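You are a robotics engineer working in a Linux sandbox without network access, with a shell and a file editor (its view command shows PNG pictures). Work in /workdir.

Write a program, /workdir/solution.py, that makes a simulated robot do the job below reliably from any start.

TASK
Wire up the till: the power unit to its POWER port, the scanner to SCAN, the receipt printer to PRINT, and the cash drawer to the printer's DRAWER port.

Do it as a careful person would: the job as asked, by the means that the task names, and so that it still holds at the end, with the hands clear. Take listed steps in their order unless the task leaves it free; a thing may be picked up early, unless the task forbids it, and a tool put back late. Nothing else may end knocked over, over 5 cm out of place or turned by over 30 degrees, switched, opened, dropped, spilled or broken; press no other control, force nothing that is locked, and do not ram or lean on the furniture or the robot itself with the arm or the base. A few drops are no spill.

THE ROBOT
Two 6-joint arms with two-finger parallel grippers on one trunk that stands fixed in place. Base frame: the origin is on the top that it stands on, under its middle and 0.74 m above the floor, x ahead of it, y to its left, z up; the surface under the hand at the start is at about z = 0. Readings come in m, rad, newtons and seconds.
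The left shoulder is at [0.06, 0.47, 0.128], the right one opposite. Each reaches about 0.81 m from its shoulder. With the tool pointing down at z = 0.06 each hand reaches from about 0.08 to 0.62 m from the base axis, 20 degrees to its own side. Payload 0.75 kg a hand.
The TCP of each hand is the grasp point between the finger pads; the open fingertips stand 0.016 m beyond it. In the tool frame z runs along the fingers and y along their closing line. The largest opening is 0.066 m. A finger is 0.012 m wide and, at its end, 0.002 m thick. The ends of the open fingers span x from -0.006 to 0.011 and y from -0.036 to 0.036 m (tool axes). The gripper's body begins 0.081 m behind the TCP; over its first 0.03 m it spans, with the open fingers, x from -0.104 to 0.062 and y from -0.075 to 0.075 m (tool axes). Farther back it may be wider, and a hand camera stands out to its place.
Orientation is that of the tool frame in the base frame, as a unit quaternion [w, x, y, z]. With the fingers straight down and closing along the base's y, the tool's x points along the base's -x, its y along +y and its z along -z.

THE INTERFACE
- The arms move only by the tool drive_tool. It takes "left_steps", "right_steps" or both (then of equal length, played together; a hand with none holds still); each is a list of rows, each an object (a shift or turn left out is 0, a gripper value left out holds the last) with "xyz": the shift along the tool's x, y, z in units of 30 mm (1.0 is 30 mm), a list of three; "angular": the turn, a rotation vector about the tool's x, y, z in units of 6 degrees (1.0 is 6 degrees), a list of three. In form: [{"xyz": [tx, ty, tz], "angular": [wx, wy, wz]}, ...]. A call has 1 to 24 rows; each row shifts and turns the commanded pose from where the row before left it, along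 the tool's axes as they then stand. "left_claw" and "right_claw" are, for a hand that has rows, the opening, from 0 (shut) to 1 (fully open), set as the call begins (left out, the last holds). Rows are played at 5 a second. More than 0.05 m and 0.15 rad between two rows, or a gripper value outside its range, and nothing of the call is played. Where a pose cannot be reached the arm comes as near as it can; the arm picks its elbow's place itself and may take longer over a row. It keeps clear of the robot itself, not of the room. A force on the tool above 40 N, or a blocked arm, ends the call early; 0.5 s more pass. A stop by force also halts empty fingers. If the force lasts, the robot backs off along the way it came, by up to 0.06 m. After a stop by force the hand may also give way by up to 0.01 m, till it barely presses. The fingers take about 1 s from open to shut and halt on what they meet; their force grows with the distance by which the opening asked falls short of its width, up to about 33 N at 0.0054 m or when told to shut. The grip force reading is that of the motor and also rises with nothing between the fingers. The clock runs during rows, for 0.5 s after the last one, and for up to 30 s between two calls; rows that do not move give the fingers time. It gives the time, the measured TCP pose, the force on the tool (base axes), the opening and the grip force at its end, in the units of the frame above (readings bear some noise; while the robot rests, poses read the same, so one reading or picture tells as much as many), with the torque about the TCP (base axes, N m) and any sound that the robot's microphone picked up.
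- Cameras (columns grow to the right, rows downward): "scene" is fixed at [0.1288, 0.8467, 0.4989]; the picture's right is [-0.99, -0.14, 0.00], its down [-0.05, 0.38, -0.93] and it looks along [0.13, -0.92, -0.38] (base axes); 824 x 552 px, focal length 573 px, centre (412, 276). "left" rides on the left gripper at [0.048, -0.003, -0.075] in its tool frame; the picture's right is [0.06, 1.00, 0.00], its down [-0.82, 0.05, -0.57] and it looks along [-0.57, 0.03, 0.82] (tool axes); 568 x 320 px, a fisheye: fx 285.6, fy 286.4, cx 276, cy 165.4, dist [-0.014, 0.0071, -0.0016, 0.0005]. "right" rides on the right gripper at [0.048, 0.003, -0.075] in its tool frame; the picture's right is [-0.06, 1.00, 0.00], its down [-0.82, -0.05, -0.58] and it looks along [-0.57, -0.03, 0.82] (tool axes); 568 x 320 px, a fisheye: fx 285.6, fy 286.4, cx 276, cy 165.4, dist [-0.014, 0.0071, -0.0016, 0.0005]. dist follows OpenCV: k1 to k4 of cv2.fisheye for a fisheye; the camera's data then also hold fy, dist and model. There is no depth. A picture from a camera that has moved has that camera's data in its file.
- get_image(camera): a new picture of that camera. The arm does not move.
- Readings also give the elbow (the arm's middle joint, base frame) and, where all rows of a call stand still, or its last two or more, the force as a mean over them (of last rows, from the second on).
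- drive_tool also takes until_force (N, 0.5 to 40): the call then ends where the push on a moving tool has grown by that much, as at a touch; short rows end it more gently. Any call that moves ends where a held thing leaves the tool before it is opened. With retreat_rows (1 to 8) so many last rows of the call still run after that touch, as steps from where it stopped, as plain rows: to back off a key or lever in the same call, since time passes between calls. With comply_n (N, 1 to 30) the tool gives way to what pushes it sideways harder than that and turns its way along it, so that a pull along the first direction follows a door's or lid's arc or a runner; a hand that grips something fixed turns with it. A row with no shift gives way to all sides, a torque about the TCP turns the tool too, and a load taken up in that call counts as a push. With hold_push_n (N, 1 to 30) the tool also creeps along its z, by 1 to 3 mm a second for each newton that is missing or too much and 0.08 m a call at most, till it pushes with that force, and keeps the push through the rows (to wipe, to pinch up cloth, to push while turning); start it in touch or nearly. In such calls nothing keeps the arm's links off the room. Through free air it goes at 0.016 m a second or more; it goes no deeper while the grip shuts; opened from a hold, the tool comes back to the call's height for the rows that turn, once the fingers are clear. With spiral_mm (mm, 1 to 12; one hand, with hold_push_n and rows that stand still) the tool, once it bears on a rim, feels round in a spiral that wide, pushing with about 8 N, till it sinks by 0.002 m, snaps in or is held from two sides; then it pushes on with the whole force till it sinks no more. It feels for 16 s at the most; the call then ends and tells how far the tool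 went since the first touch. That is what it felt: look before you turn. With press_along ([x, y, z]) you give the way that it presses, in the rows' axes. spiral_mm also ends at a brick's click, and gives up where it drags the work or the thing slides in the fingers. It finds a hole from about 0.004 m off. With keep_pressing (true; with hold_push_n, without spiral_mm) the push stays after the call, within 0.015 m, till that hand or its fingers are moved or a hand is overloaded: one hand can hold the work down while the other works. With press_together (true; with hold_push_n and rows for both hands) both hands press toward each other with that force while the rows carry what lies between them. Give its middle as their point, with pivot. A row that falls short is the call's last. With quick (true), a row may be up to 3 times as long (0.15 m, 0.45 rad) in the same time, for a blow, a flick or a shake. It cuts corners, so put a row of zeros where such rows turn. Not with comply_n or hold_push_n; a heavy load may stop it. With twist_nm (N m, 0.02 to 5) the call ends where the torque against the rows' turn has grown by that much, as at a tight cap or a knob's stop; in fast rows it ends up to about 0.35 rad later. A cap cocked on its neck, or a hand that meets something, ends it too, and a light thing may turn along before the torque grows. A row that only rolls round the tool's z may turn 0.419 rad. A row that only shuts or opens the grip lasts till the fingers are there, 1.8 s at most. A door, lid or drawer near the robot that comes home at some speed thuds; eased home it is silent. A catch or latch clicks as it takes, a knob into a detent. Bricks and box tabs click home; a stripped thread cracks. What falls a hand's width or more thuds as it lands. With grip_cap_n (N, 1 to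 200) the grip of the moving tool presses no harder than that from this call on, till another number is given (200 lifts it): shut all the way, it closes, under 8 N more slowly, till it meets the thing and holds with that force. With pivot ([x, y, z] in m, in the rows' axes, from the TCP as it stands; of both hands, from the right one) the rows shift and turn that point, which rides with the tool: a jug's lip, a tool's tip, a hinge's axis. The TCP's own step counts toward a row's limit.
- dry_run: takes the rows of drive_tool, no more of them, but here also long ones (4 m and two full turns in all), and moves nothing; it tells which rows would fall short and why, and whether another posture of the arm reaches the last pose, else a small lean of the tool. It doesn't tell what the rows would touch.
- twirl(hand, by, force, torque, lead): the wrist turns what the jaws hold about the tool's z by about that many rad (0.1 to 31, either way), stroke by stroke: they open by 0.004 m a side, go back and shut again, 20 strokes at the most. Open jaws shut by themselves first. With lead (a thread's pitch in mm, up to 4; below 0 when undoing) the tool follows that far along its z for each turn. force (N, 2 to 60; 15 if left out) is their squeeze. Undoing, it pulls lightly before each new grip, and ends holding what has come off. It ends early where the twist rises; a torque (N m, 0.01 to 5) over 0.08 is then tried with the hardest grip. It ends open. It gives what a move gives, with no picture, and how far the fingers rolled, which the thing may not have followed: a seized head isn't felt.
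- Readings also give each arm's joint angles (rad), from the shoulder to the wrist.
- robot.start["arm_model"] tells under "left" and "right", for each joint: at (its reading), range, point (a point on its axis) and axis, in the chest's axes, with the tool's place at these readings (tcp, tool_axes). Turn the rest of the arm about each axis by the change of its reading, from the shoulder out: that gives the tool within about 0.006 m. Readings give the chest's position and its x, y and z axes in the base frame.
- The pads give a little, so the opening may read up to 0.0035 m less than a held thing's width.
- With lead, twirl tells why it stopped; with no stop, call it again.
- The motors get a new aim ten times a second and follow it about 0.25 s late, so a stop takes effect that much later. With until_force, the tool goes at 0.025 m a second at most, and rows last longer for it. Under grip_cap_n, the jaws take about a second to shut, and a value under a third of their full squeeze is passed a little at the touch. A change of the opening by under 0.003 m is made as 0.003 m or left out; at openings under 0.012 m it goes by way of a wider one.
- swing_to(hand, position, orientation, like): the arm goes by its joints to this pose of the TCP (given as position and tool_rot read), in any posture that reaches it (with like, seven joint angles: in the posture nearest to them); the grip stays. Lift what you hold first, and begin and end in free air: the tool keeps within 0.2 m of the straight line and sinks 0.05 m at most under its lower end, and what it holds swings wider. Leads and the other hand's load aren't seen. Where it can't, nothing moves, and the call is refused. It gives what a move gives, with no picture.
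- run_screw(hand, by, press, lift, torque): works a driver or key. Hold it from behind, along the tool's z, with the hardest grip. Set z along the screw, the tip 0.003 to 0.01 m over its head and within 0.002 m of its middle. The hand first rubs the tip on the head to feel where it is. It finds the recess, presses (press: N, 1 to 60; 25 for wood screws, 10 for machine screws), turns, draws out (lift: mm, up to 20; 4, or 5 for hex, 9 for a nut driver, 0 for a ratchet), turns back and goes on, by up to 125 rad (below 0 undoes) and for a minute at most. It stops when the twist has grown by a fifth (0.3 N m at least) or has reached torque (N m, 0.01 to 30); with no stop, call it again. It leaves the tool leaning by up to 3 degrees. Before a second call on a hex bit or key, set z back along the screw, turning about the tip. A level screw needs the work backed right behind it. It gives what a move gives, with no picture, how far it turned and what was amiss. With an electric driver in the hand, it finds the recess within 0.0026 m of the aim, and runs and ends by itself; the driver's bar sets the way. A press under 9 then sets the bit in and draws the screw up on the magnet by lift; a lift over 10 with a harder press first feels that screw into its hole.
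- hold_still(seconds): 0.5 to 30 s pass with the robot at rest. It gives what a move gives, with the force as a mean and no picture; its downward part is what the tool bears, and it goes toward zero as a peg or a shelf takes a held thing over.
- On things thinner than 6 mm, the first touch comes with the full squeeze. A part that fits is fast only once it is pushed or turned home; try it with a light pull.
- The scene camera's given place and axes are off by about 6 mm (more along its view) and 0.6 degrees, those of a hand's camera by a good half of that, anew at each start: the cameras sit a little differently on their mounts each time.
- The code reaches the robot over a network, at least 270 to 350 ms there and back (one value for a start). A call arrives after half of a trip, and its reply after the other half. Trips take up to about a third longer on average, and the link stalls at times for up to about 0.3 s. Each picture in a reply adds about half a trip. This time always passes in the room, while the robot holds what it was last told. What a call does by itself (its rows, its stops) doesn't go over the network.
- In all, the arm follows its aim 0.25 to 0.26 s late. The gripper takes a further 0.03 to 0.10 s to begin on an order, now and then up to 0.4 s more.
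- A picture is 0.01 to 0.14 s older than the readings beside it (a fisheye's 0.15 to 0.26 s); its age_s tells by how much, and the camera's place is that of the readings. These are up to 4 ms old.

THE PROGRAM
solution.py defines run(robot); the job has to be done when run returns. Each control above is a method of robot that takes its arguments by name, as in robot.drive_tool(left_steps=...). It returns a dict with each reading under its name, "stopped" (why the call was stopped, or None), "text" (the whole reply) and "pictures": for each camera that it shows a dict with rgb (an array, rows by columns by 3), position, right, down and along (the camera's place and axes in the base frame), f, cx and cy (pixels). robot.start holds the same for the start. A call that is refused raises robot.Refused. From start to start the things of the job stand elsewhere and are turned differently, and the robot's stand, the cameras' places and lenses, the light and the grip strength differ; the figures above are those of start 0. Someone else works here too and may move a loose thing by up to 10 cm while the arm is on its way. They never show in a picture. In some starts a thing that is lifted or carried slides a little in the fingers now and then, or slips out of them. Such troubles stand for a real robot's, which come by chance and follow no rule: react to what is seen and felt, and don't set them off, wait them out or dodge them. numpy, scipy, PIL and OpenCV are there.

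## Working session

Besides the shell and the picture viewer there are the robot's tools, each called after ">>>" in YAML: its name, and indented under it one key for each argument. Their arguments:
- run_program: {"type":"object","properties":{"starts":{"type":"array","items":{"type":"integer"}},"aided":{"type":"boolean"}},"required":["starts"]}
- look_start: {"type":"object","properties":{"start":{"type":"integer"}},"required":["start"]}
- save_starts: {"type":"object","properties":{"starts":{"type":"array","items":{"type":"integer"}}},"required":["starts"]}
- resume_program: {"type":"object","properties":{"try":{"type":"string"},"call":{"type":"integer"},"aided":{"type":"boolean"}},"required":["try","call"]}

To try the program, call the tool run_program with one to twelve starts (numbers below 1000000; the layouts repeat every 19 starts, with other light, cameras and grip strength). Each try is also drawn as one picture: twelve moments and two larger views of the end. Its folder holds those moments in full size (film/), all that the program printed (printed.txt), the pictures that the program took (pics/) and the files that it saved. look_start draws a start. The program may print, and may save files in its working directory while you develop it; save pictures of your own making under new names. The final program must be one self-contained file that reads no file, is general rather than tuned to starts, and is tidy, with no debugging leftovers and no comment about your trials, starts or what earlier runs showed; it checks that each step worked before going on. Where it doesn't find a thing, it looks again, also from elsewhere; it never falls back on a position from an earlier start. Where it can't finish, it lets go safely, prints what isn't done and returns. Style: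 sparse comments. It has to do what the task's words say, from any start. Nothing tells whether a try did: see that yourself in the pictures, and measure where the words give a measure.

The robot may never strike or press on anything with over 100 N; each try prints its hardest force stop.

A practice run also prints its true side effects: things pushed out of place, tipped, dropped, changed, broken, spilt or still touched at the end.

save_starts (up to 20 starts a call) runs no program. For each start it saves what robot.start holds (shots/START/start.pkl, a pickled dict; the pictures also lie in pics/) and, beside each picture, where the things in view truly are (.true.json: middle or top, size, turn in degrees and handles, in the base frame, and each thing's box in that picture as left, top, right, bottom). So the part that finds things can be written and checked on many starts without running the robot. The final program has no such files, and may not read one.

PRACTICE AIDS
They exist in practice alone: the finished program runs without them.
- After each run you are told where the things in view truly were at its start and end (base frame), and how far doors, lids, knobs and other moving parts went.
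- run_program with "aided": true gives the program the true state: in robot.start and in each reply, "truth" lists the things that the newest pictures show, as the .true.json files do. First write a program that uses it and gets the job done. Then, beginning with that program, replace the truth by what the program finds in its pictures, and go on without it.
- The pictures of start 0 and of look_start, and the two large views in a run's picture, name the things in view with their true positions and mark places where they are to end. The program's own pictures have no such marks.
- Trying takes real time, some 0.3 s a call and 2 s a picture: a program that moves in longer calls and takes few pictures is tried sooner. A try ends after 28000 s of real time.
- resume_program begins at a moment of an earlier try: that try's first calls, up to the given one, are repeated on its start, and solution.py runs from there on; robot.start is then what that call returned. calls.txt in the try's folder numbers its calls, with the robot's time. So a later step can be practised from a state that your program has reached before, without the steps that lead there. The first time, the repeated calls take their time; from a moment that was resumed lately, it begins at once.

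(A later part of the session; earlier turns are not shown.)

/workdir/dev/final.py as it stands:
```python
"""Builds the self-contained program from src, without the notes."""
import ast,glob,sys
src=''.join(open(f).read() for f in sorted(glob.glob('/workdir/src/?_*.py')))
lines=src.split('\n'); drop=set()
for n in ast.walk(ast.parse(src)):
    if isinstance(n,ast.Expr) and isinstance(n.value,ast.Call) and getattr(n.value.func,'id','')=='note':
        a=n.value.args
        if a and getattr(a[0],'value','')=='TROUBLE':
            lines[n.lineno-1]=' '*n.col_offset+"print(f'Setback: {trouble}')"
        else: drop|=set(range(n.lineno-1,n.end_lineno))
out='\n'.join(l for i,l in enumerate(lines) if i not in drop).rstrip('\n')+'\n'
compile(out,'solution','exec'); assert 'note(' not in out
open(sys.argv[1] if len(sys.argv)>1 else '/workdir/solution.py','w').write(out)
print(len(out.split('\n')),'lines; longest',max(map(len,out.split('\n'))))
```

>>> resume_program:
  try: "runs/079_start554"
  call: 613

```text
start 554: the program ran to its end; ended at 1248 s after 124 calls; force stops 0; side effects: none; picture: runs/081_start554/film.png
truly, at the start (base frame, m): red lead middle [0.236, 0.061, 0.003]; red plug middle [0.255, 0.284, 0.008], turned -5.0 degrees; red plug middle [0.216, -0.163, 0.008], turned 175.0 degrees; yellow lead middle [0.154, -0.087, 0.003]; yellow plug middle [0.163, 0.139, 0.008], turned -2.0 degrees; yellow plug middle [0.145, -0.312, 0.008], turned 178.0 degrees; blue lead middle [0.111, 0.109, 0.003]; blue plug middle [0.153, 0.329, 0.008], turned -12.0 degrees; blue plug middle [0.082, -0.112, 0.008], turned 174.0 degrees; black lead middle [0.043, -0.118, 0.003]; black plug middle [0.075, 0.104, 0.008], turned -8.0 degrees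; black plug middle [0.012, -0.34, 0.008], turned 172.0 degrees
truly, at the end (base frame, m): red lead middle [0.154, 0.265, 0.008]; red plug middle [0.246, 0.395, 0.008], turned -85.0 degrees; red plug middle [0.267, 0.145, 0.032], turned -90.0 degrees; yellow lead middle [0.151, -0.227, 0.013]; yellow plug middle [0.269, -0.168, 0.032], turned -91.0 degrees; yellow plug middle [0.269, -0.3, 0.032], turned -89.0 degrees; blue lead middle [0.157, 0.181, 0.014]; blue plug middle [0.267, 0.27, 0.032], turned -90.0 degrees; blue plug middle [0.267, 0.075, 0.032], turned -90.0 degrees; black lead middle [0.167, -0.097, 0.024]; black plug middle [0.267, 0.006, 0.032], turned -91.0 degrees; black plug middle [0.267, -0.102, 0.032], turned -90.0 degrees; front fence middle [0.238, 0.594, 0.029], turned 0.0 degrees
PRINT left 0.0159
   0 moved -0.0 [-0.5  2.1  2.7] []
   3 moved -0.0 [1.3 0.7 3.5] []
   6 moved -0.2 [4.6 2.6 1.5] []
   9 moved -0.2 [10.5 -1.4  2.7] []
   12 moved -45.9 [-0.1 -1.6  0.3] ['heard: pop']
 snapped again True
PRINTER right 0.0159
   0 moved -0.0 [-2.3 -0.8  2.6] []
   3 moved 0.1 [ 2.8 -1.7  0.2] []
   6 moved 0.1 [5.5 0.6 0.3] []
   9 moved 0.2 [8.9 0.1 0.8] []
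   12 moved 0.2 [11.3 -3.1 -0.5] []
   15 moved -2.7 [12.1 -4.6  1. ] []
   18 moved -38.3 [0.  0.5 1.6] ['heard: pop']
 snapped again True
OUT left 0.0159
   0 moved -0.0 [-5.8  0.3  1. ] []
   3 moved -0.0 [-1.2  0.1 -0.6] []
   6 moved 0.1 [ 3.6 -0.9 -0.9] []
   9 moved -0.1 [4.1 0.  1.7] []
   12 moved 0.0 [6.9 0.8 1.8] []
   15 moved -0.0 [12.2 -1.8  0.1] []
   18 moved -0.1 [ 2.5  1.7 11.4] []
   21 moved -0.2 [7.3 1.2 9.2] []
   24 moved -0.4 [15.7 -1.6  3.3] []
   27 moved -1.3 [17.   2.2  6.2] []
a pose was out of reach
 snapped again False
POWER left 0.0159
   0 moved -0.1 [-1.4 -0.6  3.9] []
   3 moved 0.0 [2.  1.6 3.8] []
   6 moved 0.0 [4.9 1.3 4.6] []
   9 moved -0.0 [9.4 0.3 3.9] []
   12 moved -0.4 [11.2  0.3  4. ] []
   15 moved -2.1 [11.9  2.4  7.3] []
   18 moved -35.5 [ 0.  -0.6  1.1] ['heard: pop']
 snapped again True
```

```bash
cd /workdir && cp dev/final_v6.py solution.py
```

```text
(no output)
```

```bash
cd /workdir && python3 dev/final.py dev/final_v7.py && wc -l dev/final_v7.py dev/final_v6.py && awk 'length>120' dev/final_v7.py | wc -l && diff dev/final_v6.py dev/final_v7.py; cmp solution.py dev/final_v6.py && echo same
```

```text
1741 lines; longest 120
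  1740 dev/final_v7.py
  1713 dev/final_v6.py
  3453 total
0
783c783
<     def play(self, arm, aims, gap=None, rest=1):
---
>     def play(self, arm, aims, gap=None, rest=1, until_force=None):
789a790,791
>             if until_force:
>                 order['until_force'] = until_force
799a802,804
>             if until_force and 'as was asked' in (reply['stopped'] or ''):
>                 arm.aim = min(aims, key=lambda q: norm((arm.forward(q) - arm.forward(arm.q))[:3, 3]))
>                 raise Trouble('something holds the hand back')
806c811
<     def glide(self, arm, goal, step=0.008):
---
>     def glide(self, arm, goal, step=0.008, until_force=None):
813c818
<         self.play(arm, [arm.aim + loosen + q - arm.q for q in path])
---
>         self.play(arm, [arm.aim + loosen + q - arm.q for q in path], until_force=until_force)
973a979,980
> # A cable that resists with more than this (N) is caught on something.
> TUG = 16
980a988
> TOP_LINES = np.array([np.linspace((-0.012, y, 0.007), (0.012, y, 0.007), 25) for y in np.linspace(-0.007, 0.007, 9)])
1094c1102
<     def sampler(self, measure):
---
>     def sampler(self, measure, unseen=0.1):
1099c1107
<             values = np.full(len(points), 0.1)
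---
>             values = np.full(len(points), unseen)
1110c1118
<         def others(pic):
---
>         def others(pic, colours=TIP):
1114c1122
<             return np.max([lead_cover(pic, c) * (1 - ignored.get(c, 0)) for c in TIP], 0)
---
>             return np.max([lead_cover(pic, c) * (1 - ignored.get(c, 0)) for c in colours], 0)
1116a1125
>         plugged = {c: self.sampler(lambda pic: others(pic, [c]), 0.0) for c in set(self.seated.values()) - {colour}}
1125a1135,1141
>             # A plugged lead hangs in the air before its port, where a finger cannot pass over it.
>             for port, c in self.seated.items():
>                 x, y, _ = (points - self.port(port)[:3, 3]).T
>                 near = (-0.125 < x) & (x < -0.045) & (abs(y) < -0.5 * x)
>                 if c != colour and near.any():
>                     height = np.interp(x[near], (-0.17, -0.05), (0, PORT_HEIGHT))
>                     values[near] += 2 * plugged[c](np.c_[points[near, :2], height])
1289a1306,1314
>     def check_alone(self, arm, colour, pic):
>         """Makes sure that no other lead lies across the held plug or along it between the fingers."""
>         foreign, to_camera = other_leads(pic, colour) * pic['free'], inv(arm.camera_in_tool())
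>         between = silhouette(pic, pic['camera'] @ to_camera @ arm.held, 0.8 * BOX) & pic['free']
>         across = foreign[between > 0].sum() / (between.sum() + 1)
>         along = sample(foreign, project(pic, apply(to_camera @ squared(arm.held), TOP_LINES))).mean(1).max()
>         if across > 0.06 or along > 0.45:
>             raise Trouble('the fingers hold another lead with the plug')
> 
1291c1316
<         """Makes sure that the fingers hold the plug as planned, and no other lead with it."""
---
>         """Makes sure that the fingers hold the plug as planned."""
1294,1295d1318
<         between = silhouette(pic, pic['camera'] @ inv(arm.camera_in_tool()) @ arm.held, 0.8 * BOX) & pic['free']
<         foreign = other_leads(pic, colour)[between > 0].sum() / (between.sum() + 1)
1297,1299c1320,1322
<         square = 0.015 < arm.gap < 0.01605 + 0.0002 * tries and slid < 0.0045 + 0.0005 * tries
<         if support < 12 or foreign > 0.06 or not square:
<             raise Trouble('the fingers do not hold the plug alone and squarely')
---
>         if support < 12 or not 0.015 < arm.gap < 0.01605 + 0.0002 * tries or slid > 0.0045 + 0.0005 * tries:
>             raise Trouble('the fingers do not hold the plug squarely')
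>         self.check_alone(arm, colour, pic)
1494a1518,1521
>                 if 0.015 < arm.gap < 0.0175:
>                     pic = self.look(arm)
>                     self.refit_held(arm, colour, pic)
>                     self.check_alone(arm, colour, pic)
1521c1548
<                         self.glide(arm, stop)
---
>                         self.glide(arm, stop, until_force=None if stop is stops[0] else TUG)
1676c1703
<             if arm.held is not None or arm.tool()[2, 3] < 0.045:
---
>             if arm.held is not None or arm.gap < 0.02 or arm.tool()[2, 3] < 0.045:
same
```

```bash
cd /workdir && sed -n 1,620p dev/final_v7.py
```

```text
"""Wires up the till with two arms, guided by the hand cameras. Lengths in m unless marked."""
import functools
import itertools

import cv2
import numpy as np
from numpy.linalg import inv, norm
from scipy.spatial.transform import Rotation

# ---------------------------------------------------------------- geometry


def rot(axis, angle):
    c, s = np.cos(angle), np.sin(angle)
    i, j = (axis + 1) % 3, (axis + 2) % 3
    R = np.eye(3)
    R[i, i], R[i, j], R[j, i], R[j, j] = c, -s, s, c
    return R


def frame(R=np.eye(3), p=(0, 0, 0)):
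    M = np.eye(4)
    M[:3, :3], M[:3, 3] = R, p
    return M


def shift(x=0.0, y=0.0, z=0.0):
    return frame(p=(x, y, z))


def apply(M, points):
    return np.asarray(points, float) @ M[:3, :3].T + M[:3, 3]


def from_vector(v):
    return frame(cv2.Rodrigues(np.array(v[3:6], float))[0], v[:3])


def to_vector(M):
    return np.r_[M[:3, 3], Rotation.from_matrix(M[:3, :3]).as_rotvec()]


def tool_pose(x, y, z, yaw=0.0, tilt=0.0, lean=0.0):
    """Fingers down, then tilted towards the heading `yaw` and leant about it (degrees)."""
    R = rot(2, np.radians(yaw)) @ rot(0, np.radians(lean)) @ rot(1, -np.radians(tilt))
    return frame(R @ np.diag([-1.0, 1, -1]), (x, y, z))


def heading(M):
    return np.degrees(np.arctan2(M[1, 0], M[0, 0]))


def jacobian(f, v, step=1e-6):
    r = f(v)
    return r, np.stack([(f(v + step * e) - r) / step for e in np.eye(len(v))], -1)


# ---------------------------------------------------------------- pictures


def camera_pose(pic):
    u, _, v = np.linalg.svd(np.array([pic['right'], pic['down'], pic['along']]).T)
    return frame(u @ v, pic['position'])


def project(pic, X):
    r = np.hypot(X[..., 0], X[..., 1]) + 1e-12
    t = np.arctan2(r, X[..., 2])
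    k, t2 = pic['dist'], t * t
    s = t * (1 + t2 * (k[0] + t2 * (k[1] + t2 * (k[2] + t2 * k[3])))) / r
    return np.stack([pic['cx'] + pic['f'] * s * X[..., 0], pic['cy'] + pic['fy'] * s * X[..., 1]], -1)


def sample(image, uv, how=cv2.INTER_LINEAR):
    uv = uv.astype('f4')
    return cv2.remap(image, uv[..., 0], uv[..., 1], how)


def blur(image, sigma):
    return cv2.GaussianBlur(image, (0, 0), sigma)


# ---------------------------------------------------------------- the devices' faces
# Row frame: origin at the SCAN port, x into the devices, y to the left, z up.


def arc(x, y, a, b, start, end):
    t = np.radians(np.linspace(start, end, 13))
    return list(zip(x + a * np.cos(t), y + b * np.sin(t)))


CAP = 688
GLYPHS = {
    ' ': (278, []),
    'A': (722, [[(75, 0), (345, CAP), (377, CAP), (647, 0)], [(190, 230), (532, 230)]]),
    'C': (722, [arc(378, 344, 265, 296, 32, 328)]),
    'D': (722, [[(140, 55), (140, 633)] + arc(340, 344, 268, 289, 90, -90) + [(140, 55)]]),
    'E': (667, [[(560, 633), (140, 633), (140, 55), (570, 55)], [(140, 350), (525, 350)]]),
    'H': (722, [[(140, 0), (140, CAP)], [(583, 0), (583, CAP)], [(140, 355), (583, 355)]]),
    'I': (278, [[(139, 0), (139, CAP)]]),
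    'K': (722, [[(140, 0), (140, CAP)], [(590, CAP), (200, 300)], [(340, 390), (630, 0)]]),
    'L': (611, [[(140, CAP), (140, 55), (520, 55)]]),
    'N': (722, [[(130, 0), (130, CAP), (170, CAP), (555, 0), (590, 0), (590, CAP)]]),
    'O': (778, [arc(389, 344, 275, 296, 0, 180) + arc(389, 344, 275, 296, 180, 360)]),
    'P': (667, [[(140, 0), (140, 633)] + arc(380, 465, 180, 168, 90, -90) + [(140, 297)]]),
    'R': (722, [[(140, 0), (140, 633)] + arc(410, 475, 185, 158, 90, -90) + [(140, 317)], [(400, 317), (610, 0)]]),
    'S': (667, [arc(333, 500, 205, 143, 15, 250) + arc(333, 195, 222, 150, 70, -165)]),
    'T': (611, [[(305, 0), (305, 633)], [(70, 633), (540, 633)]]),
    'U': (722, [[(132, CAP)] + arc(361, 270, 229, 222, 180, 360) + [(590, CAP)]]),
    'W': (944, [[(70, CAP), (255, 0), (472, CAP), (690, 0), (874, CAP)]]),
}

# In mm: place along the row, hole (height 0: round), dark housing, labels (text, y, z, width).
PORTS = {
    'OUT': (310, (6.5, 0), True, [('OUT', 0, 16, 25), ('POWER UNIT', 0, 32, 66)]),
    'SCANNER': (195, (13.5, 6), False, [('DATA', 0, 16, 32.6), ('SCANNER', 0, 32, 60.3)]),
    'POWER': (70, (6.5, 0), True, [('POWER', 0, 16, 41.8)]),
    'SCAN': (0, (13.5, 6), True, [('SCAN', 0, 16, 33.1), ('TILL', 0, 36.3, 32.8)]),
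    'PRINT': (-70, (13.5, 6), True, [('PRINT', 0, 16, 41.6)]),
    'PRINTER': (-177, (13.5, 6), False, [('DATA', 0, 16, 32.6), ('RECEIPT PRINTER', -33, 48, 106.9)]),
    'DRAWER': (-243, (13, 9.5), False, [('DRAWER', 0, 16, 49.4)]),
    'LOCK': (-375, (13, 9.5), True, [('LOCK', 0, 16, 33.3), ('CASH DRAWER', -30, 36, 88.4)]),
}
PORT_HEIGHT = 0.032
PLATE = (28.2, 20)
LEFT, RIGHT, TOP, BOTTOM, GRAIN = 55, -90, 60, -20, 0.5


@functools.lru_cache(None)
def drawing(port):
    """The expected look of the face round a port, and its cells (y, z, half width, half height)."""
    _, (width, height), dark, labels = PORTS[port]
    s = 4 / GRAIN
    image, cells = np.zeros((int((TOP - BOTTOM) * s), int((LEFT - RIGHT) * s)), 'u1'), []

    def pixel(y, z):
        return np.round(16 * (np.stack([LEFT - np.asarray(y), TOP - np.asarray(z)], -1) * s - 0.5)).astype('i4')

    def box(w, h, value):
        y, z = np.array([[1, 1, -1, -1], [1, -1, -1, 1]]) * [[w / 2 - 0.5 / s], [h / 2 - 0.5 / s]]
        cv2.fillConvexPoly(image, pixel(y, z), value, 8, 4)

    for text, y, z, w in labels:
        unit = w / sum(GLYPHS[c][0] for c in text)
        h, y, ink = CAP * unit, y + w / 2, np.zeros_like(image)
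        for advance, strokes in map(GLYPHS.get, text):
            for stroke in map(np.array, strokes):
                line = pixel(y - stroke[:, 0] * unit, z + stroke[:, 1] * unit - h / 2)
                cv2.polylines(ink, [line], False, 255, round(122 * unit * s), 8, 4)
            if strokes:
                cells.append((y - advance * unit / 2, z, max(advance * unit / 2 + 1, 4), h / 2 + 1.5))
            y -= advance * unit
        band = slice(round((TOP - z - h / 2) * s), round((TOP - z + h / 2) * s))
        image[band] |= ink[band]
    if dark:
        box(*PLATE, 255)
        cells += [(a * PLATE[0] / 2, b * (PLATE[1] / 2 - 1), 4.5, 4.5) for a in (1, -1) for b in (1, -1)]
        cells.append((0, PLATE[1] / 2, 6, 3.5))
    if height:
        box(width, height, 0 if dark else 255)
    else:
        cv2.circle(image, pixel(0, 0), int(16 * (width / 2 * s - 0.5)), 0 if dark else 255, -1, 8, 4)
    cells.append((0, 0, width / 2 + 3, (height or width) / 2 + 3))
    image = cv2.resize(image.astype('f4') / 255, None, fx=0.25, fy=0.25, interpolation=cv2.INTER_AREA)
    return (image if dark else 1 - image), cells


def dark_edges(port):
    """Strips of a port's face, in its frame, that can pass for the front edge of a black plug."""
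    _, (width, height), dark, _ = PORTS[port]
    strips = [(width / 2 + 2, height / 2)] + [(PLATE[0] / 2 + 2, -PLATE[1] / 2)] * dark
    return [np.array([(0, y, z + dz) for y in (-half, half) for dz in (-1.5, 1.5)]) / 1000 for half, z in strips]


def head_on(pic, camera, x, ys, zs):
    """The picture as seen head-on in the upright plane at x, dithered so that no part is blank."""
    Y, Z = np.meshgrid(ys, zs)
    uv = project(pic, apply(inv(camera), np.stack([np.full_like(Y, x), Y, Z], -1)))
    dither = np.random.default_rng(0).uniform(-0.5, 0.5, Y.shape).astype('f4')
    return sample(pic['gray'], uv, cv2.INTER_CUBIC) + dither


def correlate(image, pattern):
    return np.clip(np.nan_to_num(cv2.matchTemplate(image, pattern, cv2.TM_CCOEFF_NORMED)), -1, 1)


def match_cells(pic, camera, port, pad):
    """Finds a port's letters and corners within `pad` mm: (point, ray, weight matrix) for each."""
    origin = np.array([0, PORTS[port][0], 0]) / 1000
    seen = apply(inv(camera), origin)
    distance = norm(seen)
    if seen[2] < 0.41 * distance or distance > 0.42:
        return []
    pattern, cells = drawing(port)
    pixel = 1000 * distance / pic['f']
    pattern = blur(pattern, 0.9 * pixel / GRAIN / np.sqrt(max(-camera[0, 3] / distance, 0.3)))
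    n, k = int(pad / GRAIN), int(2 / GRAIN)
    ys = LEFT - GRAIN * (np.arange(-n, pattern.shape[1] + n) + 0.5)
    zs = TOP - GRAIN * (np.arange(-n, pattern.shape[0] + n) + 0.5)
    image = head_on(pic, camera, 0, origin[1] + ys / 1000, zs / 1000)
    maps = []
    for y, z, a, b in cells:
        c0, c1, r0, r1 = (int(v / GRAIN) for v in (LEFT - y - a, LEFT - y + a, TOP - z - b, TOP - z + b))
        maps.append(correlate(image[r0:r1 + 2 * n, c0:c1 + 2 * n], pattern[r0:r1, c0:c1]))
    votes = blur((np.clip(2 * np.array(maps) - 1, 0, 1) ** 2).sum(0), 1.0)
    if votes.max() < (1.6 if pad > 5 else 0.8):
        return []
    r0, c0 = np.maximum(np.array(np.unravel_index(votes.argmax(), votes.shape)) - k, 0)
    found = []
    for (y, z, _, _), scores in zip(cells, maps):
        w = scores[r0:r0 + 2 * k + 1, c0:c0 + 2 * k + 1]
        i, j = np.unravel_index(w.argmax(), w.shape)
        if w[i, j] < 0.78 or not (0 < i < w.shape[0] - 1 and 0 < j < w.shape[1] - 1):
            continue
        w = w[i - 1:i + 2, j - 1:j + 2]
        cross = (w[2, 0] + w[0, 2] - w[2, 2] - w[0, 0]) / 4
        curve = np.array([[2 * w[1, 1] - w[1, 2] - w[1, 0], cross], [cross, 2 * w[1, 1] - w[2, 1] - w[0, 1]]])
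        if np.linalg.eigvalsh(curve)[0] < 1e-3:
            continue
        off = np.clip(inv(curve) @ [w[1, 2] - w[1, 0], w[2, 1] - w[0, 1]] / 2, -1, 1) + [c0 + j - n, r0 + i - n]
        point = origin + np.array([0, y, z]) / 1000
        ray = apply(inv(camera), point - np.r_[0, off] * GRAIN / 1000)
        spread = 0.02 * GRAIN ** 2 * (1.01 - w[1, 1]) * inv(curve) + (0.06 ** 2 + (0.12 * pixel) ** 2) * np.eye(2)
        found.append((point, ray, 1000 * np.linalg.cholesky(inv(spread)).T))
    return found


def locate_camera(pic, guess, pad, sigma):
    """The camera's pose in the row frame: (pose, information from the picture, good cells) or None."""
    prior, v = np.repeat(sigma, 3) ** -2.0, np.zeros(6)
    for pad, slack in ((pad, 4), (4, 1), (2.5, 1)):
        found = [m for port in PORTS for m in match_cells(pic, guess @ from_vector(v), port, pad)]
        if len(found) < 4:
            return None
        points, rays, weights = map(np.array, zip(*found))

        def misses(v):
            camera = guess @ from_vector(v)
            d = rays @ camera[:3, :3].T
            hits = camera[:3, 3] - d * camera[0, 3] / d[:, :1]
            return np.einsum('nij,nj->ni', weights, (hits - points)[:, 1:]) / slack

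        for _ in range(12):
            r, J = jacobian(misses, v)
            size = norm(r, axis=1)
            w = 1 / (1 + (size / max(2.0, 1.2 * np.median(size))) ** 2)
            information = np.einsum('n,nia,nib->ab', w, J, J)
            v = v - np.linalg.solve(information + np.diag(prior), np.einsum('n,nia,ni->a', w, J, r) + prior * v)
    return guess @ from_vector(v), information, int(np.sum(size < 3))


def search_till(pic, camera):
    """Like locate_camera, but knowing only the camera's rough pose in the base frame."""
    def sharpen(image):
        return blur(image, 0.9) - blur(image, 2.5)

    parts = []
    for port in ('POWER', 'SCAN', 'PRINT'):
        pattern = sharpen(cv2.resize(drawing(port)[0], None, fx=GRAIN, fy=GRAIN, interpolation=cv2.INTER_AREA))
        for z, a, b in [(round(z), round(w / 2 + 3), 7) for _, _, z, w in PORTS[port][3]] + [(0, 17, 12)]:
            parts.append((pattern[TOP - z - b:TOP - z + b, LEFT - a:LEFT + a], 100 + PORTS[port][0] + a, z + b))
    (x, y, z), depth = camera[:3, 3], 0.25
    flat = head_on(pic, camera, x + depth, y + 0.3 - np.arange(600) / 1000, z + 0.1 - np.arange(600) / 1000)
    guesses = []
    for scale in np.exp(np.arange(*np.log([(0.25 - x) / depth, (0.47 - x) / depth]), 0.05)):
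        for roll in np.radians((-6, -3, 0, 3, 6)):
            A = scale * rot(2, -roll)[:2, :2]
            image = sharpen(cv2.warpAffine(flat, np.c_[A, [300, 120 - 1000 * z] - A @ [300, 100]], (600, 150)))
            votes = np.zeros((200, 800), 'f4')
            for pattern, c, r in parts:
                m = np.maximum(correlate(image, pattern) - 0.45, 0) ** 2
                votes[r:r + m.shape[0], c:c + m.shape[1]] += cv2.dilate(m, np.ones((5, 7)))
            r, c = np.unravel_index(votes.argmax(), votes.shape)
            place = (-scale * depth, (c - 400) / 1000, z - 0.12 + r / 1000)
            guesses.append((votes[r, c], frame(rot(0, -roll) @ camera[:3, :3], place)))
    guesses.sort(key=lambda g: -g[0])
    fits = [locate_camera(pic, guess, 8, (0.03, 0.07)) for _, guess in guesses[:4]]
    return max(filter(None, fits), key=lambda fit: fit[2], default=None)


# ---------------------------------------------------------------- plugs
# Plug frame: origin in the middle of the body, x towards the tip, z up.
BODY, ROUNDING = np.array([0.030, 0.017, 0.015]), 0.003
TIP = {'red': 0.010, 'blue': 0.010, 'black': 0.010, 'yellow': 0.014}
LYING, CABLE = BODY[2] / 2, 0.002
HULL = np.array([np.array(corner) * (BODY / 2 - ROUNDING + ROUNDING * (rot(2, a) @ rot(1, -b))[:, 0])
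                 for corner in itertools.product((1, -1), repeat=3)
                 for a, b in itertools.product(np.linspace(0, np.pi / 2, 5), repeat=2)])
BOX = HULL[::6]
STEM = BOX * (0.6, 0.3, 0.33) - (0.022, 0, 0)
NOSE = BOX * (0.4, 0.85, 0.5) + (0.02, 0, 0)
SLIDES = [frame(rot(1, pitch), (x / 1000, 0, z / 1000))
          for x, z in ((0, 0), (5, 0), (-5, 0), (0, 3), (0, 6), (0, -3)) for pitch in (0, 0.25, -0.25)]


def likeness(rgb, colour):
    """From 0 to 1, in a picture balanced so that the counter is grey at 170."""
    r, g, b = np.moveaxis(rgb + 4.0, -1, 0)
    total = r + g + b
    if colour == 'red':
        return np.clip(((r - np.maximum(g, b)) / total - 0.05) / 0.13, 0, 1)
    if colour == 'yellow':
        return np.clip(((np.minimum(r, g) - b) / total - 0.06) / 0.11, 0, 1)
    if colour == 'blue':
        return np.clip(np.minimum(((b - r) / total - 0.09) / 0.13, (b - r - 10) / 16), 0, 1)
    return np.clip(np.log(480 / total) / 1.5, 0, 1) * np.clip(2.5 - np.ptp(rgb, axis=-1) / (total / 3 + 30) / 0.2, 0, 1)


def silhouette(pic, M, *solids):
    """The pixels that convex solids cover, given in the frame M."""
    mask = np.zeros(pic['gray'].shape, 'u1')
    for points in solids:
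        X = apply(inv(pic['camera']) @ M, points)
        if X[:, 2].min() > 0.02:
            cv2.fillConvexPoly(mask, cv2.convexHull(project(pic, X).round().astype('i4')), 1)
    return mask


def lead_cover(pic, colour):
    """How far each pixel shows a lead of this colour; shadows and tints do not count."""
    return np.clip((likeness(pic['balanced'], colour).astype('f4') - 0.55) / 0.2, 0, 1)


def other_leads(pic, colour, but=None):
    return np.max([lead_cover(pic, c) for c in TIP if c not in (colour, but)], 0)


def unhidden(pic, colour):
    """The picture with what other coloured leads hide marked as unseen."""
    hidden = cv2.dilate((other_leads(pic, colour, 'black') > 0.3).astype('u1'), np.ones((3, 3), 'u1'))
    return dict(pic, free=pic['free'] & 1 - hidden, in_view=pic['free'])
< truncated lines 332-347 >
...-1, 0))])
        cv2.fillPoly(mask, [project(pic, apply(inv(camera_in_tool), border)).round().astype('i4')], 1)
    return cv2.dilate(mask, np.ones((5, 5), 'u1'))


def with_normals(pic, M, points, tangents):
    uv = project(pic, apply(M, points))
    t = project(pic, apply(M, points + 0.05 * tangents)) - uv
    return uv, t[:, ::-1] * [1, -1] / (norm(t, axis=1, keepdims=True) + 1e-12)


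def plug_outline(pic, M, hull=HULL, step=0.0012):
    """Points on the silhouette of a plug at M in the camera's frame, their pixels and outward normals."""
    distance = norm(M[:3, 3])
    view = M[:3, 3] / distance
    across = np.cross([0, 1, 0], view)
    X = apply(M, hull)
    flat = X @ np.c_[across, np.cross(view, across)] / norm(across) / (X @ view)[:, None] * distance
    ring = cv2.convexHull(flat.astype('f4'), returnPoints=False)[:, 0]
    ring = np.r_[ring, ring[0]]
    length = np.r_[0, np.cumsum(norm(np.diff(flat[ring], axis=0), axis=1))]
    before, points, after = (np.stack([np.interp((np.arange(0, length[-1], step) + d) % length[-1], length, v)
                                       for v in hull[ring].T], -1) for d in (-step / 3, 0, step / 3))
    uv, normals = with_normals(pic, M, points, after - before)
    normals *= np.sign(((uv - uv.mean(0)) * normals).sum(1))[:, None]
    stem = project(pic, apply(M, np.outer(np.linspace(-0.014, -0.045, 14), [1, 0, 0])))
    keep = norm(uv[:, None] - stem, axis=-1).min(1) > 0.0048 * pic['f'] / distance
    keep &= (sample(pic['free'], uv[None], cv2.INTER_NEAREST)[0] > 0)
    return points[keep], uv[keep], normals[keep]


def find_edges(image, uv, normals, reach, colour):
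    """Where the colour ends along each normal, and how surely."""
    t = np.arange(-reach - 3, reach + 3.01, 0.5)
    along = normals[:, ::-1] * [-1, 1]
    profile = sum(sample(image, (uv + k * along)[:, None] + t[:, None] * normals[:, None]) for k in (-1, 0, 1)) / 3
    like = likeness(profile, colour)
    score = (norm(profile[:, 8:-4] - profile[:, 4:-8], axis=-1) * like[:, 2:-10]
             * np.clip(like[:, 2:-10] - like[:, 10:-2], 0, 1) * np.exp(-0.5 * (t[6:-6] / (reach + 1)) ** 2))
    i, k = np.arange(len(uv)), score.argmax(1)
    window = profile[i[:, None], k[:, None] + np.arange(2, 11)]
    step = window[:, 0] - window[:, -1]
    contrast = norm(step, axis=1)
    inside = np.clip(np.einsum('nkc,nc->nk', window - window[:, -1:], step) / (contrast[:, None] ** 2 + 1e-6), 0, 1)
    edges = uv + (t[k + 2] + 0.5 * (inside.sum(1) - 0.5))[:, None] * normals
    return edges, (score[i, k] > 5) * np.clip(contrast / 50, 0, 1)


def fit_outline(pic, guess, sigma, outline, colour, reaches):
    """Moves a thing (pose in the camera's frame) onto its edges: (pose, length of the outline that fits, share)."""
    prior, v = np.array(sigma, float) ** -2, np.zeros(6)
    for reach in reaches:
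        points, uv, normals = outline(pic, guess @ from_vector(v))
        if len(points) < 8:
            return guess, 0, 0.0
        edges, sure = find_edges(pic['balanced'], uv, normals, reach, colour)

        def misses(v):
            return ((project(pic, apply(guess @ from_vector(v), points)) - edges) * normals).sum(1)

        for _ in range(3):
            r, J = jacobian(misses, v)
            w = sure / (1 + (r / (0.3 * reach)) ** 2) ** 2 / (0.4 * reach) ** 2
            v = v - np.linalg.solve(J.T * w @ J + np.diag(prior), J.T * w @ r + prior * v)
    good = (abs(misses(v)) < 1) & (sure > 0.2)
    return guess @ from_vector(v), int(good.sum()), good.mean()


def judge_held(pic, M, colour):
    """How many points of a held plug's outline the picture bears out, and how many it contradicts."""
    points, uv, normals = plug_outline(pic, M)
    if len(points) < 8:
        return 0, 0
    (near, sure), (far, seen) = (find_edges(pic['balanced'], uv, normals, reach, colour) for reach in (2, 9))
    good = (abs(((near - uv) * normals).sum(1)) < 1) & (sure > 0.2)
    # The front edge can merge with the hole or a dark housing behind it.
    merged = np.where(seen > 0.2, (((far - uv) * normals).sum(1) > 0) & (points[:, 0] > 0), colour == 'black')
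    return int(good.sum()), int(np.sum(~good & ~merged))


def fit_held(pic, colour, guess):
    """A plug in the fingers that may have slid from `guess` (camera frame): its pose and how well that fits."""
    M = fit_outline(pic, guess, (0.001, 0.001, 0.001, 0.01, 0.02, 0.004), plug_outline, colour, (6, 4, 2, 2))[0]
    good, bad = judge_held(pic, M, colour)
    fits = [(good - bad + 3, M, good - bad)]
    for slide in SLIDES if bad > 3 or good < 28 else ():
        sigma = (0.003, 0.001, 0.002, 0.03, 0.08, 0.01)
        M = fit_outline(pic, guess @ slide, sigma, plug_outline, colour, (10, 6, 3, 2, 2))[0]
        support, slid = np.subtract(*judge_held(pic, M, colour)), to_vector(inv(guess) @ M)
        fits.append((support - 1000 * norm(slid[:3]) - 20 * abs(slid[4]), M, support))
    return max(fits, key=lambda fit: fit[0])[1:]


def fit_plugged(pic, colour, seat):
    """The pose of a plug that is home at `seat` (camera frame) or hangs part way out; None if there is none."""
    mouth = shift(BODY[0] / 2 + 0.004)
    straight = [shift(-out) for out in (0, 0.004, 0.008)]
    askew = [shift(-out) @ mouth @ frame(rot(2, yaw) @ rot(1, droop)) @ inv(mouth)
             for out, yaw, droop in itertools.product((0.005, 0.009), (0, 0.15, -0.15), (0, -0.2))]
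    for starts, sigma, least in ((straight, (0.003, 0.001, 0.0005, 0.01, 0.03, 0.03), 0.45),
                                 (askew, (0.003, 0.002, 0.001, 0.05, 0.08, 0.08), 0.55)):
        fits = [fit_outline(pic, seat @ start, sigma, plug_outline, colour, (6, 4, 3, 2)) for start in starts]
        M, _, share = max(fits, key=lambda fit: fit[1])
        if share > least:
            return M
    return None


def from_above(pic, xs, ys, z):
    """Pixels of a level grid, and which of them the camera sees well."""
    X, Y = np.meshgrid(xs, ys, indexing='ij')
    points = np.stack([X, Y, np.full_like(X, z)], -1)
    uv = project(pic, apply(inv(pic['camera']), points))
    distance = norm(points - pic['camera'][:3, 3], axis=-1)
    return uv, (sample(pic['free'], uv, cv2.INTER_NEAREST) > 0) & (distance < min(0.5, 2.6 * pic['camera'][2, 3]))


def stem_contrast(pic, like, M):
    """How clearly the strain relief stands out behind a plug at M; None if it is hidden."""
    X = inv(pic['camera']) @ M
    axis = apply(X, np.outer(np.linspace(-0.020, -0.040, 15), [1, 0, 0]))
    across = np.cross(X[:3, 0], X[:3, 3])
    uv = project(pic, axis + np.array([0, -0.0058, 0.0058])[:, None, None] * across / norm(across))
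    free, in_view = (sample(pic[mask], uv, cv2.INTER_NEAREST) for mask in ('free', 'in_view'))
    seen = np.flatnonzero(free[0] & in_view.all(0))[:8]
    middle, left, right = sample(like, uv)[:, seen]
    return np.mean(middle - 0.7 * np.minimum(left, right) - 0.3 * np.maximum(left, right)) if len(seen) > 2 else None


def best_cover(pic, like, place):
    """The lying plug near `place` whose body and strain relief cover the colour best: (overlap, pose)."""
    to_camera = inv(pic['camera'])
    centre = apply(to_camera, place)
    pixel = norm(centre) / pic['f']
    half, play = int(0.036 / pixel), int(0.008 / pixel)
    corner = project(pic, centre).round() - half
    grid = corner - play + np.stack(np.meshgrid(*[np.arange(2 * (half + play) + 1)] * 2), -1)
    free = sample(pic['free'], grid, cv2.INTER_NEAREST).astype('f4')
    seen = sample(like, grid, cv2.INTER_NEAREST) * free

    def filled(part):
        total, area = (cv2.matchTemplate(image, part.astype('f4'), cv2.TM_CCORR) for image in (seen, free))
        return total / (area + 0.1 * part.sum() + 1)

    tries = []
    for angle in np.radians(np.arange(0, 360, 10)):
        M = frame(rot(2, angle), place)
        body, stem, tip = parts = np.zeros((3, 2 * half + 1, 2 * half + 1), 'u1')
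        for part, points in zip(parts, (BOX, STEM, NOSE)):
            uv = project(pic, apply(to_camera @ M, points)) - corner
            cv2.fillConvexPoly(part, cv2.convexHull((16 * uv).astype('i4')), 1, 8, 4)
        wide = int(0.004 / pixel) * 2 + 1
        rim = cv2.dilate(body, np.ones((wide, wide), 'u1')) > (body | stem | tip)
        score = filled(body) + 0.4 * filled(stem > body) - filled(rim)
        r, c = np.unravel_index(score.argmax(), score.shape)
        tries.append((score[r, c], M, (c - play, r - play)))
    overlap, M, offset = max(tries, key=lambda t: t[0])
    rates = jacobian(lambda v: project(pic, apply(to_camera, place + np.r_[v, 0])), np.zeros(2))[1]
    return overlap, shift(*np.linalg.solve(rates, offset)) @ M


def fit_lying(pic, colour, guess):
    """A plug that lies flat, on its side or askew near `guess`: its pose, and how much of its outline fits."""
    level, fits = rot(2, np.radians(heading(guess))), []
    starts = [(frame(level, (*guess[:2, 3], BODY[2 - on_side] / 2)), on_side, (0.03, 0.05)) for on_side in (0, 1)]
    starts += [(frame(level @ rot(0, roll), (*guess[:2, 3], LYING + 0.003)), 0, (0.2, 0.15)) for roll in (0.3, -0.3)]
    for start, on_side, tumble in starts + [(guess, 0, (0.1, 0.1))] * int(guess[2, 2] < 0.98):
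        outline = functools.partial(plug_outline, hull=HULL[:, (0, 1 + on_side, 2 - on_side)])
        sigma = (0.004, 0.004, 0.002, *tumble, 0.2)
        M, count, share = fit_outline(pic, inv(pic['camera']) @ start, sigma, outline, colour, (5, 3, 2, 2))
        fits.append((pic['camera'] @ M, share * min(1, count / 35) - 0.15 * bool(fits)))
        if fits[0][1] > 0.85:
            break
    return max(fits, key=lambda fit: fit[1])


def blobs(pic, like, colour, front):
    """Places before the devices where a colour covers about as much as a plug does."""
    xs, ys = np.arange(-0.09, front, 0.0015), np.arange(-0.62, 0.62, 0.0015)
    uv, seen = from_above(pic, xs, ys, LYING)
    crossed = cv2.dilate((sample(other_leads(pic, colour), uv) > 0.3).astype('u1'), np.ones((3, 3), 'u1'))
    for level in (0.75, 0.6, 0.42) if colour == 'black' else (0.5,):
        area = ((sample(like, uv) > level) & seen).astype('u1')
        area |= crossed & cv2.morphologyEx(area, cv2.MORPH_CLOSE, np.ones((7, 7), 'u1'), borderValue=0)
        depth = 0.0015 * cv2.distanceTransform(area, cv2.DIST_L2, 5)
        count, labels, stats, middles = cv2.connectedComponentsWithStats((depth > 0.0058).astype('u1'))
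        for k in range(1, count):
            if stats[k, 2:4].max() < 35 and depth[labels == k].max() < 0.018:
                yield np.array([xs[0] + 0.0015 * middles[k, 1], ys[0] + 0.0015 * middles[k, 0], LYING])


def find_plugs(pic, colour, front, expected=None):
    """The plugs of a colour that lie in view before the devices; an expected one may be less distinct."""
    like = likeness(pic['balanced'], colour).astype('f4')
    places = [(place, 0.58) for place in blobs(pic, like, colour, front)]
    if expected is not None:
        places.append((np.r_[expected[:2, 3], LYING], 0.4))
    pic, plugs = unhidden(pic, colour), []
    for place, least in places:
        if any(norm(M[:3, 3] - place) < 0.014 for M in plugs):
            continue
        overlap, guess = best_cover(pic, like, place)
        if overlap < 0.35:
            continue
        guesses = [guess, expected] if expected is not None and norm(expected[:3, 3] - place) < 0.014 else [guess]
        M = max((fit_lying(pic, colour, G) for G in guesses), key=lambda fit: fit[1])[0]
        M = max(M, M @ frame(rot(2, np.pi)), key=lambda P: stem_contrast(pic, like, P) or 0.2)
        M, share = fit_lying(pic, colour, M)
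        known = expected is not None and norm((M - expected)[:2, 3]) < 0.012 and M[:3, 0] @ expected[:3, 0] > 0.9
        distinct = (share > least and (stem_contrast(pic, like, M) or 0) > 0.28) or (known and share > 0.6)
        if distinct and all(norm((P - M)[:3, 3]) > 0.014 for P in plugs):
            plugs.append(M)
    return plugs
# ---------------------------------------------------------------- the arms
UPPER_ARM, FOREARM, HAND = np.array([0.05955, 0, 0.3]), 0.3, 0.1997
JOINT_LOW = np.array([-3.0, -1.75, 0.5, -2.95, 0.2, -2.98])
JOINT_HIGH = np.array([3.0, 1.18, 3.03, 2.95, 2.13, 2.98])
STIFFNESS = np.array([65, 250, 200, 70, 100, 50.0])
# A joint at rest in free air is never farther than this from its aim.
MOST_LAG = np.array([16, 28, 30, 22, 20, 22]) / 1000
ERROR_SPREAD = np.array([15, 10, 10, 50, 20, 60, 3.5, 3.5, 3.5, 4, 4, 4]) / 1000
OPEN = 0.066

# Outline of the hand in tool axes (mm); the fingers' y is counted from their inner face.
FINGER = np.array([(-4, 2, 16), (8, 2, 16), (-11, 8, 0), (14, 8, 0), (-17, 14, -15), (20, 14, -15),
                   (-24, 20, -28), (26, 20, -28), (0, 22, -30), (-30, 26, -42), (32, 26, -42), (0, 27, -45),
                   (-22, 28, -60), (22, 28, -60)]) / 1000
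PALM = np.array([(x, y, z) for y in range(-76, 77, 19) for x, z in ((-30, -100), (30, -100), (-20, -80), (20, -80))]
                + [(x, y, -80) for y in (-76, 76) for x in (-10, 0, 10)]
                + [(x, y, z) for y in (-22, 0, 22) for x, z in ((-112, -122), (-104, -108), (-95, -95), (-62, -110))]
                + [(55, 0, -75), (63, 0, -87)] + [(x, 0, z) for x in (-10, 10) for z in (0, -12, -24)]) / 1000


class Arm:
    """Kinematics of one arm, with what has been learnt of its errors."""

    def __init__(self, name, start):
        self.name = name
        self.side = 1 if name == 'right' else -1
        self.shoulder = np.array([0.06, -0.47 * self.side, 0.128])
        self.errors = np.zeros(12)
        self.read(start)
        self.aim = self.q.copy()
        self.slack = np.zeros(6)
        self.mount = inv(self.forward(self.q)) @ camera_pose(start['pictures'][name])
        self.eye = None
        self.held = None

    def read(self, reply):
        R = Rotation.from_quat(np.roll(reply[self.name + '_tool_rot'], -1)).as_matrix()
        self.q = self.inverse(frame(R, reply[self.name + '_position']))
        if self.q is None:
            self.q = np.delete(reply[self.name + '_joint angles'], 2)
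        self.force = np.array(reply[self.name + '_ft_force'])
        self.gap = reply[self.name + '_finger_gap']

    def links(self, q):
        upper = rot(2, self.side * q[0]) @ rot(1, q[1])
        fore = upper @ rot(1, q[2])
        elbow = self.shoulder + upper @ UPPER_ARM
        wrist = elbow + FOREARM * fore[:, 2]
        R = fore @ rot(2, self.side * q[3]) @ rot(1, q[4]) @ rot(2, self.side * q[5])
        return frame(R, wrist + HAND * R[:, 2]), wrist, elbow, self.shoulder + UPPER_ARM[2] * upper[:, 2]

    def forward(self, q):
        return self.links(q)[0]

    def inverse(self, M):
        w = M[:3, 3] - HAND * M[:3, 2] - self.shoulder
        r, d, upper = np.hypot(w[0], w[1]), norm(w), norm(UPPER_ARM)
        cosine = (upper ** 2 + d ** 2 - FOREARM ** 2) / (2 * upper * d)
        if abs(cosine) > 1:
            return None
        azimuth, a = np.arctan2(w[1], w[0]), np.arctan2(r, w[2]) - np.arccos(cosine)
```

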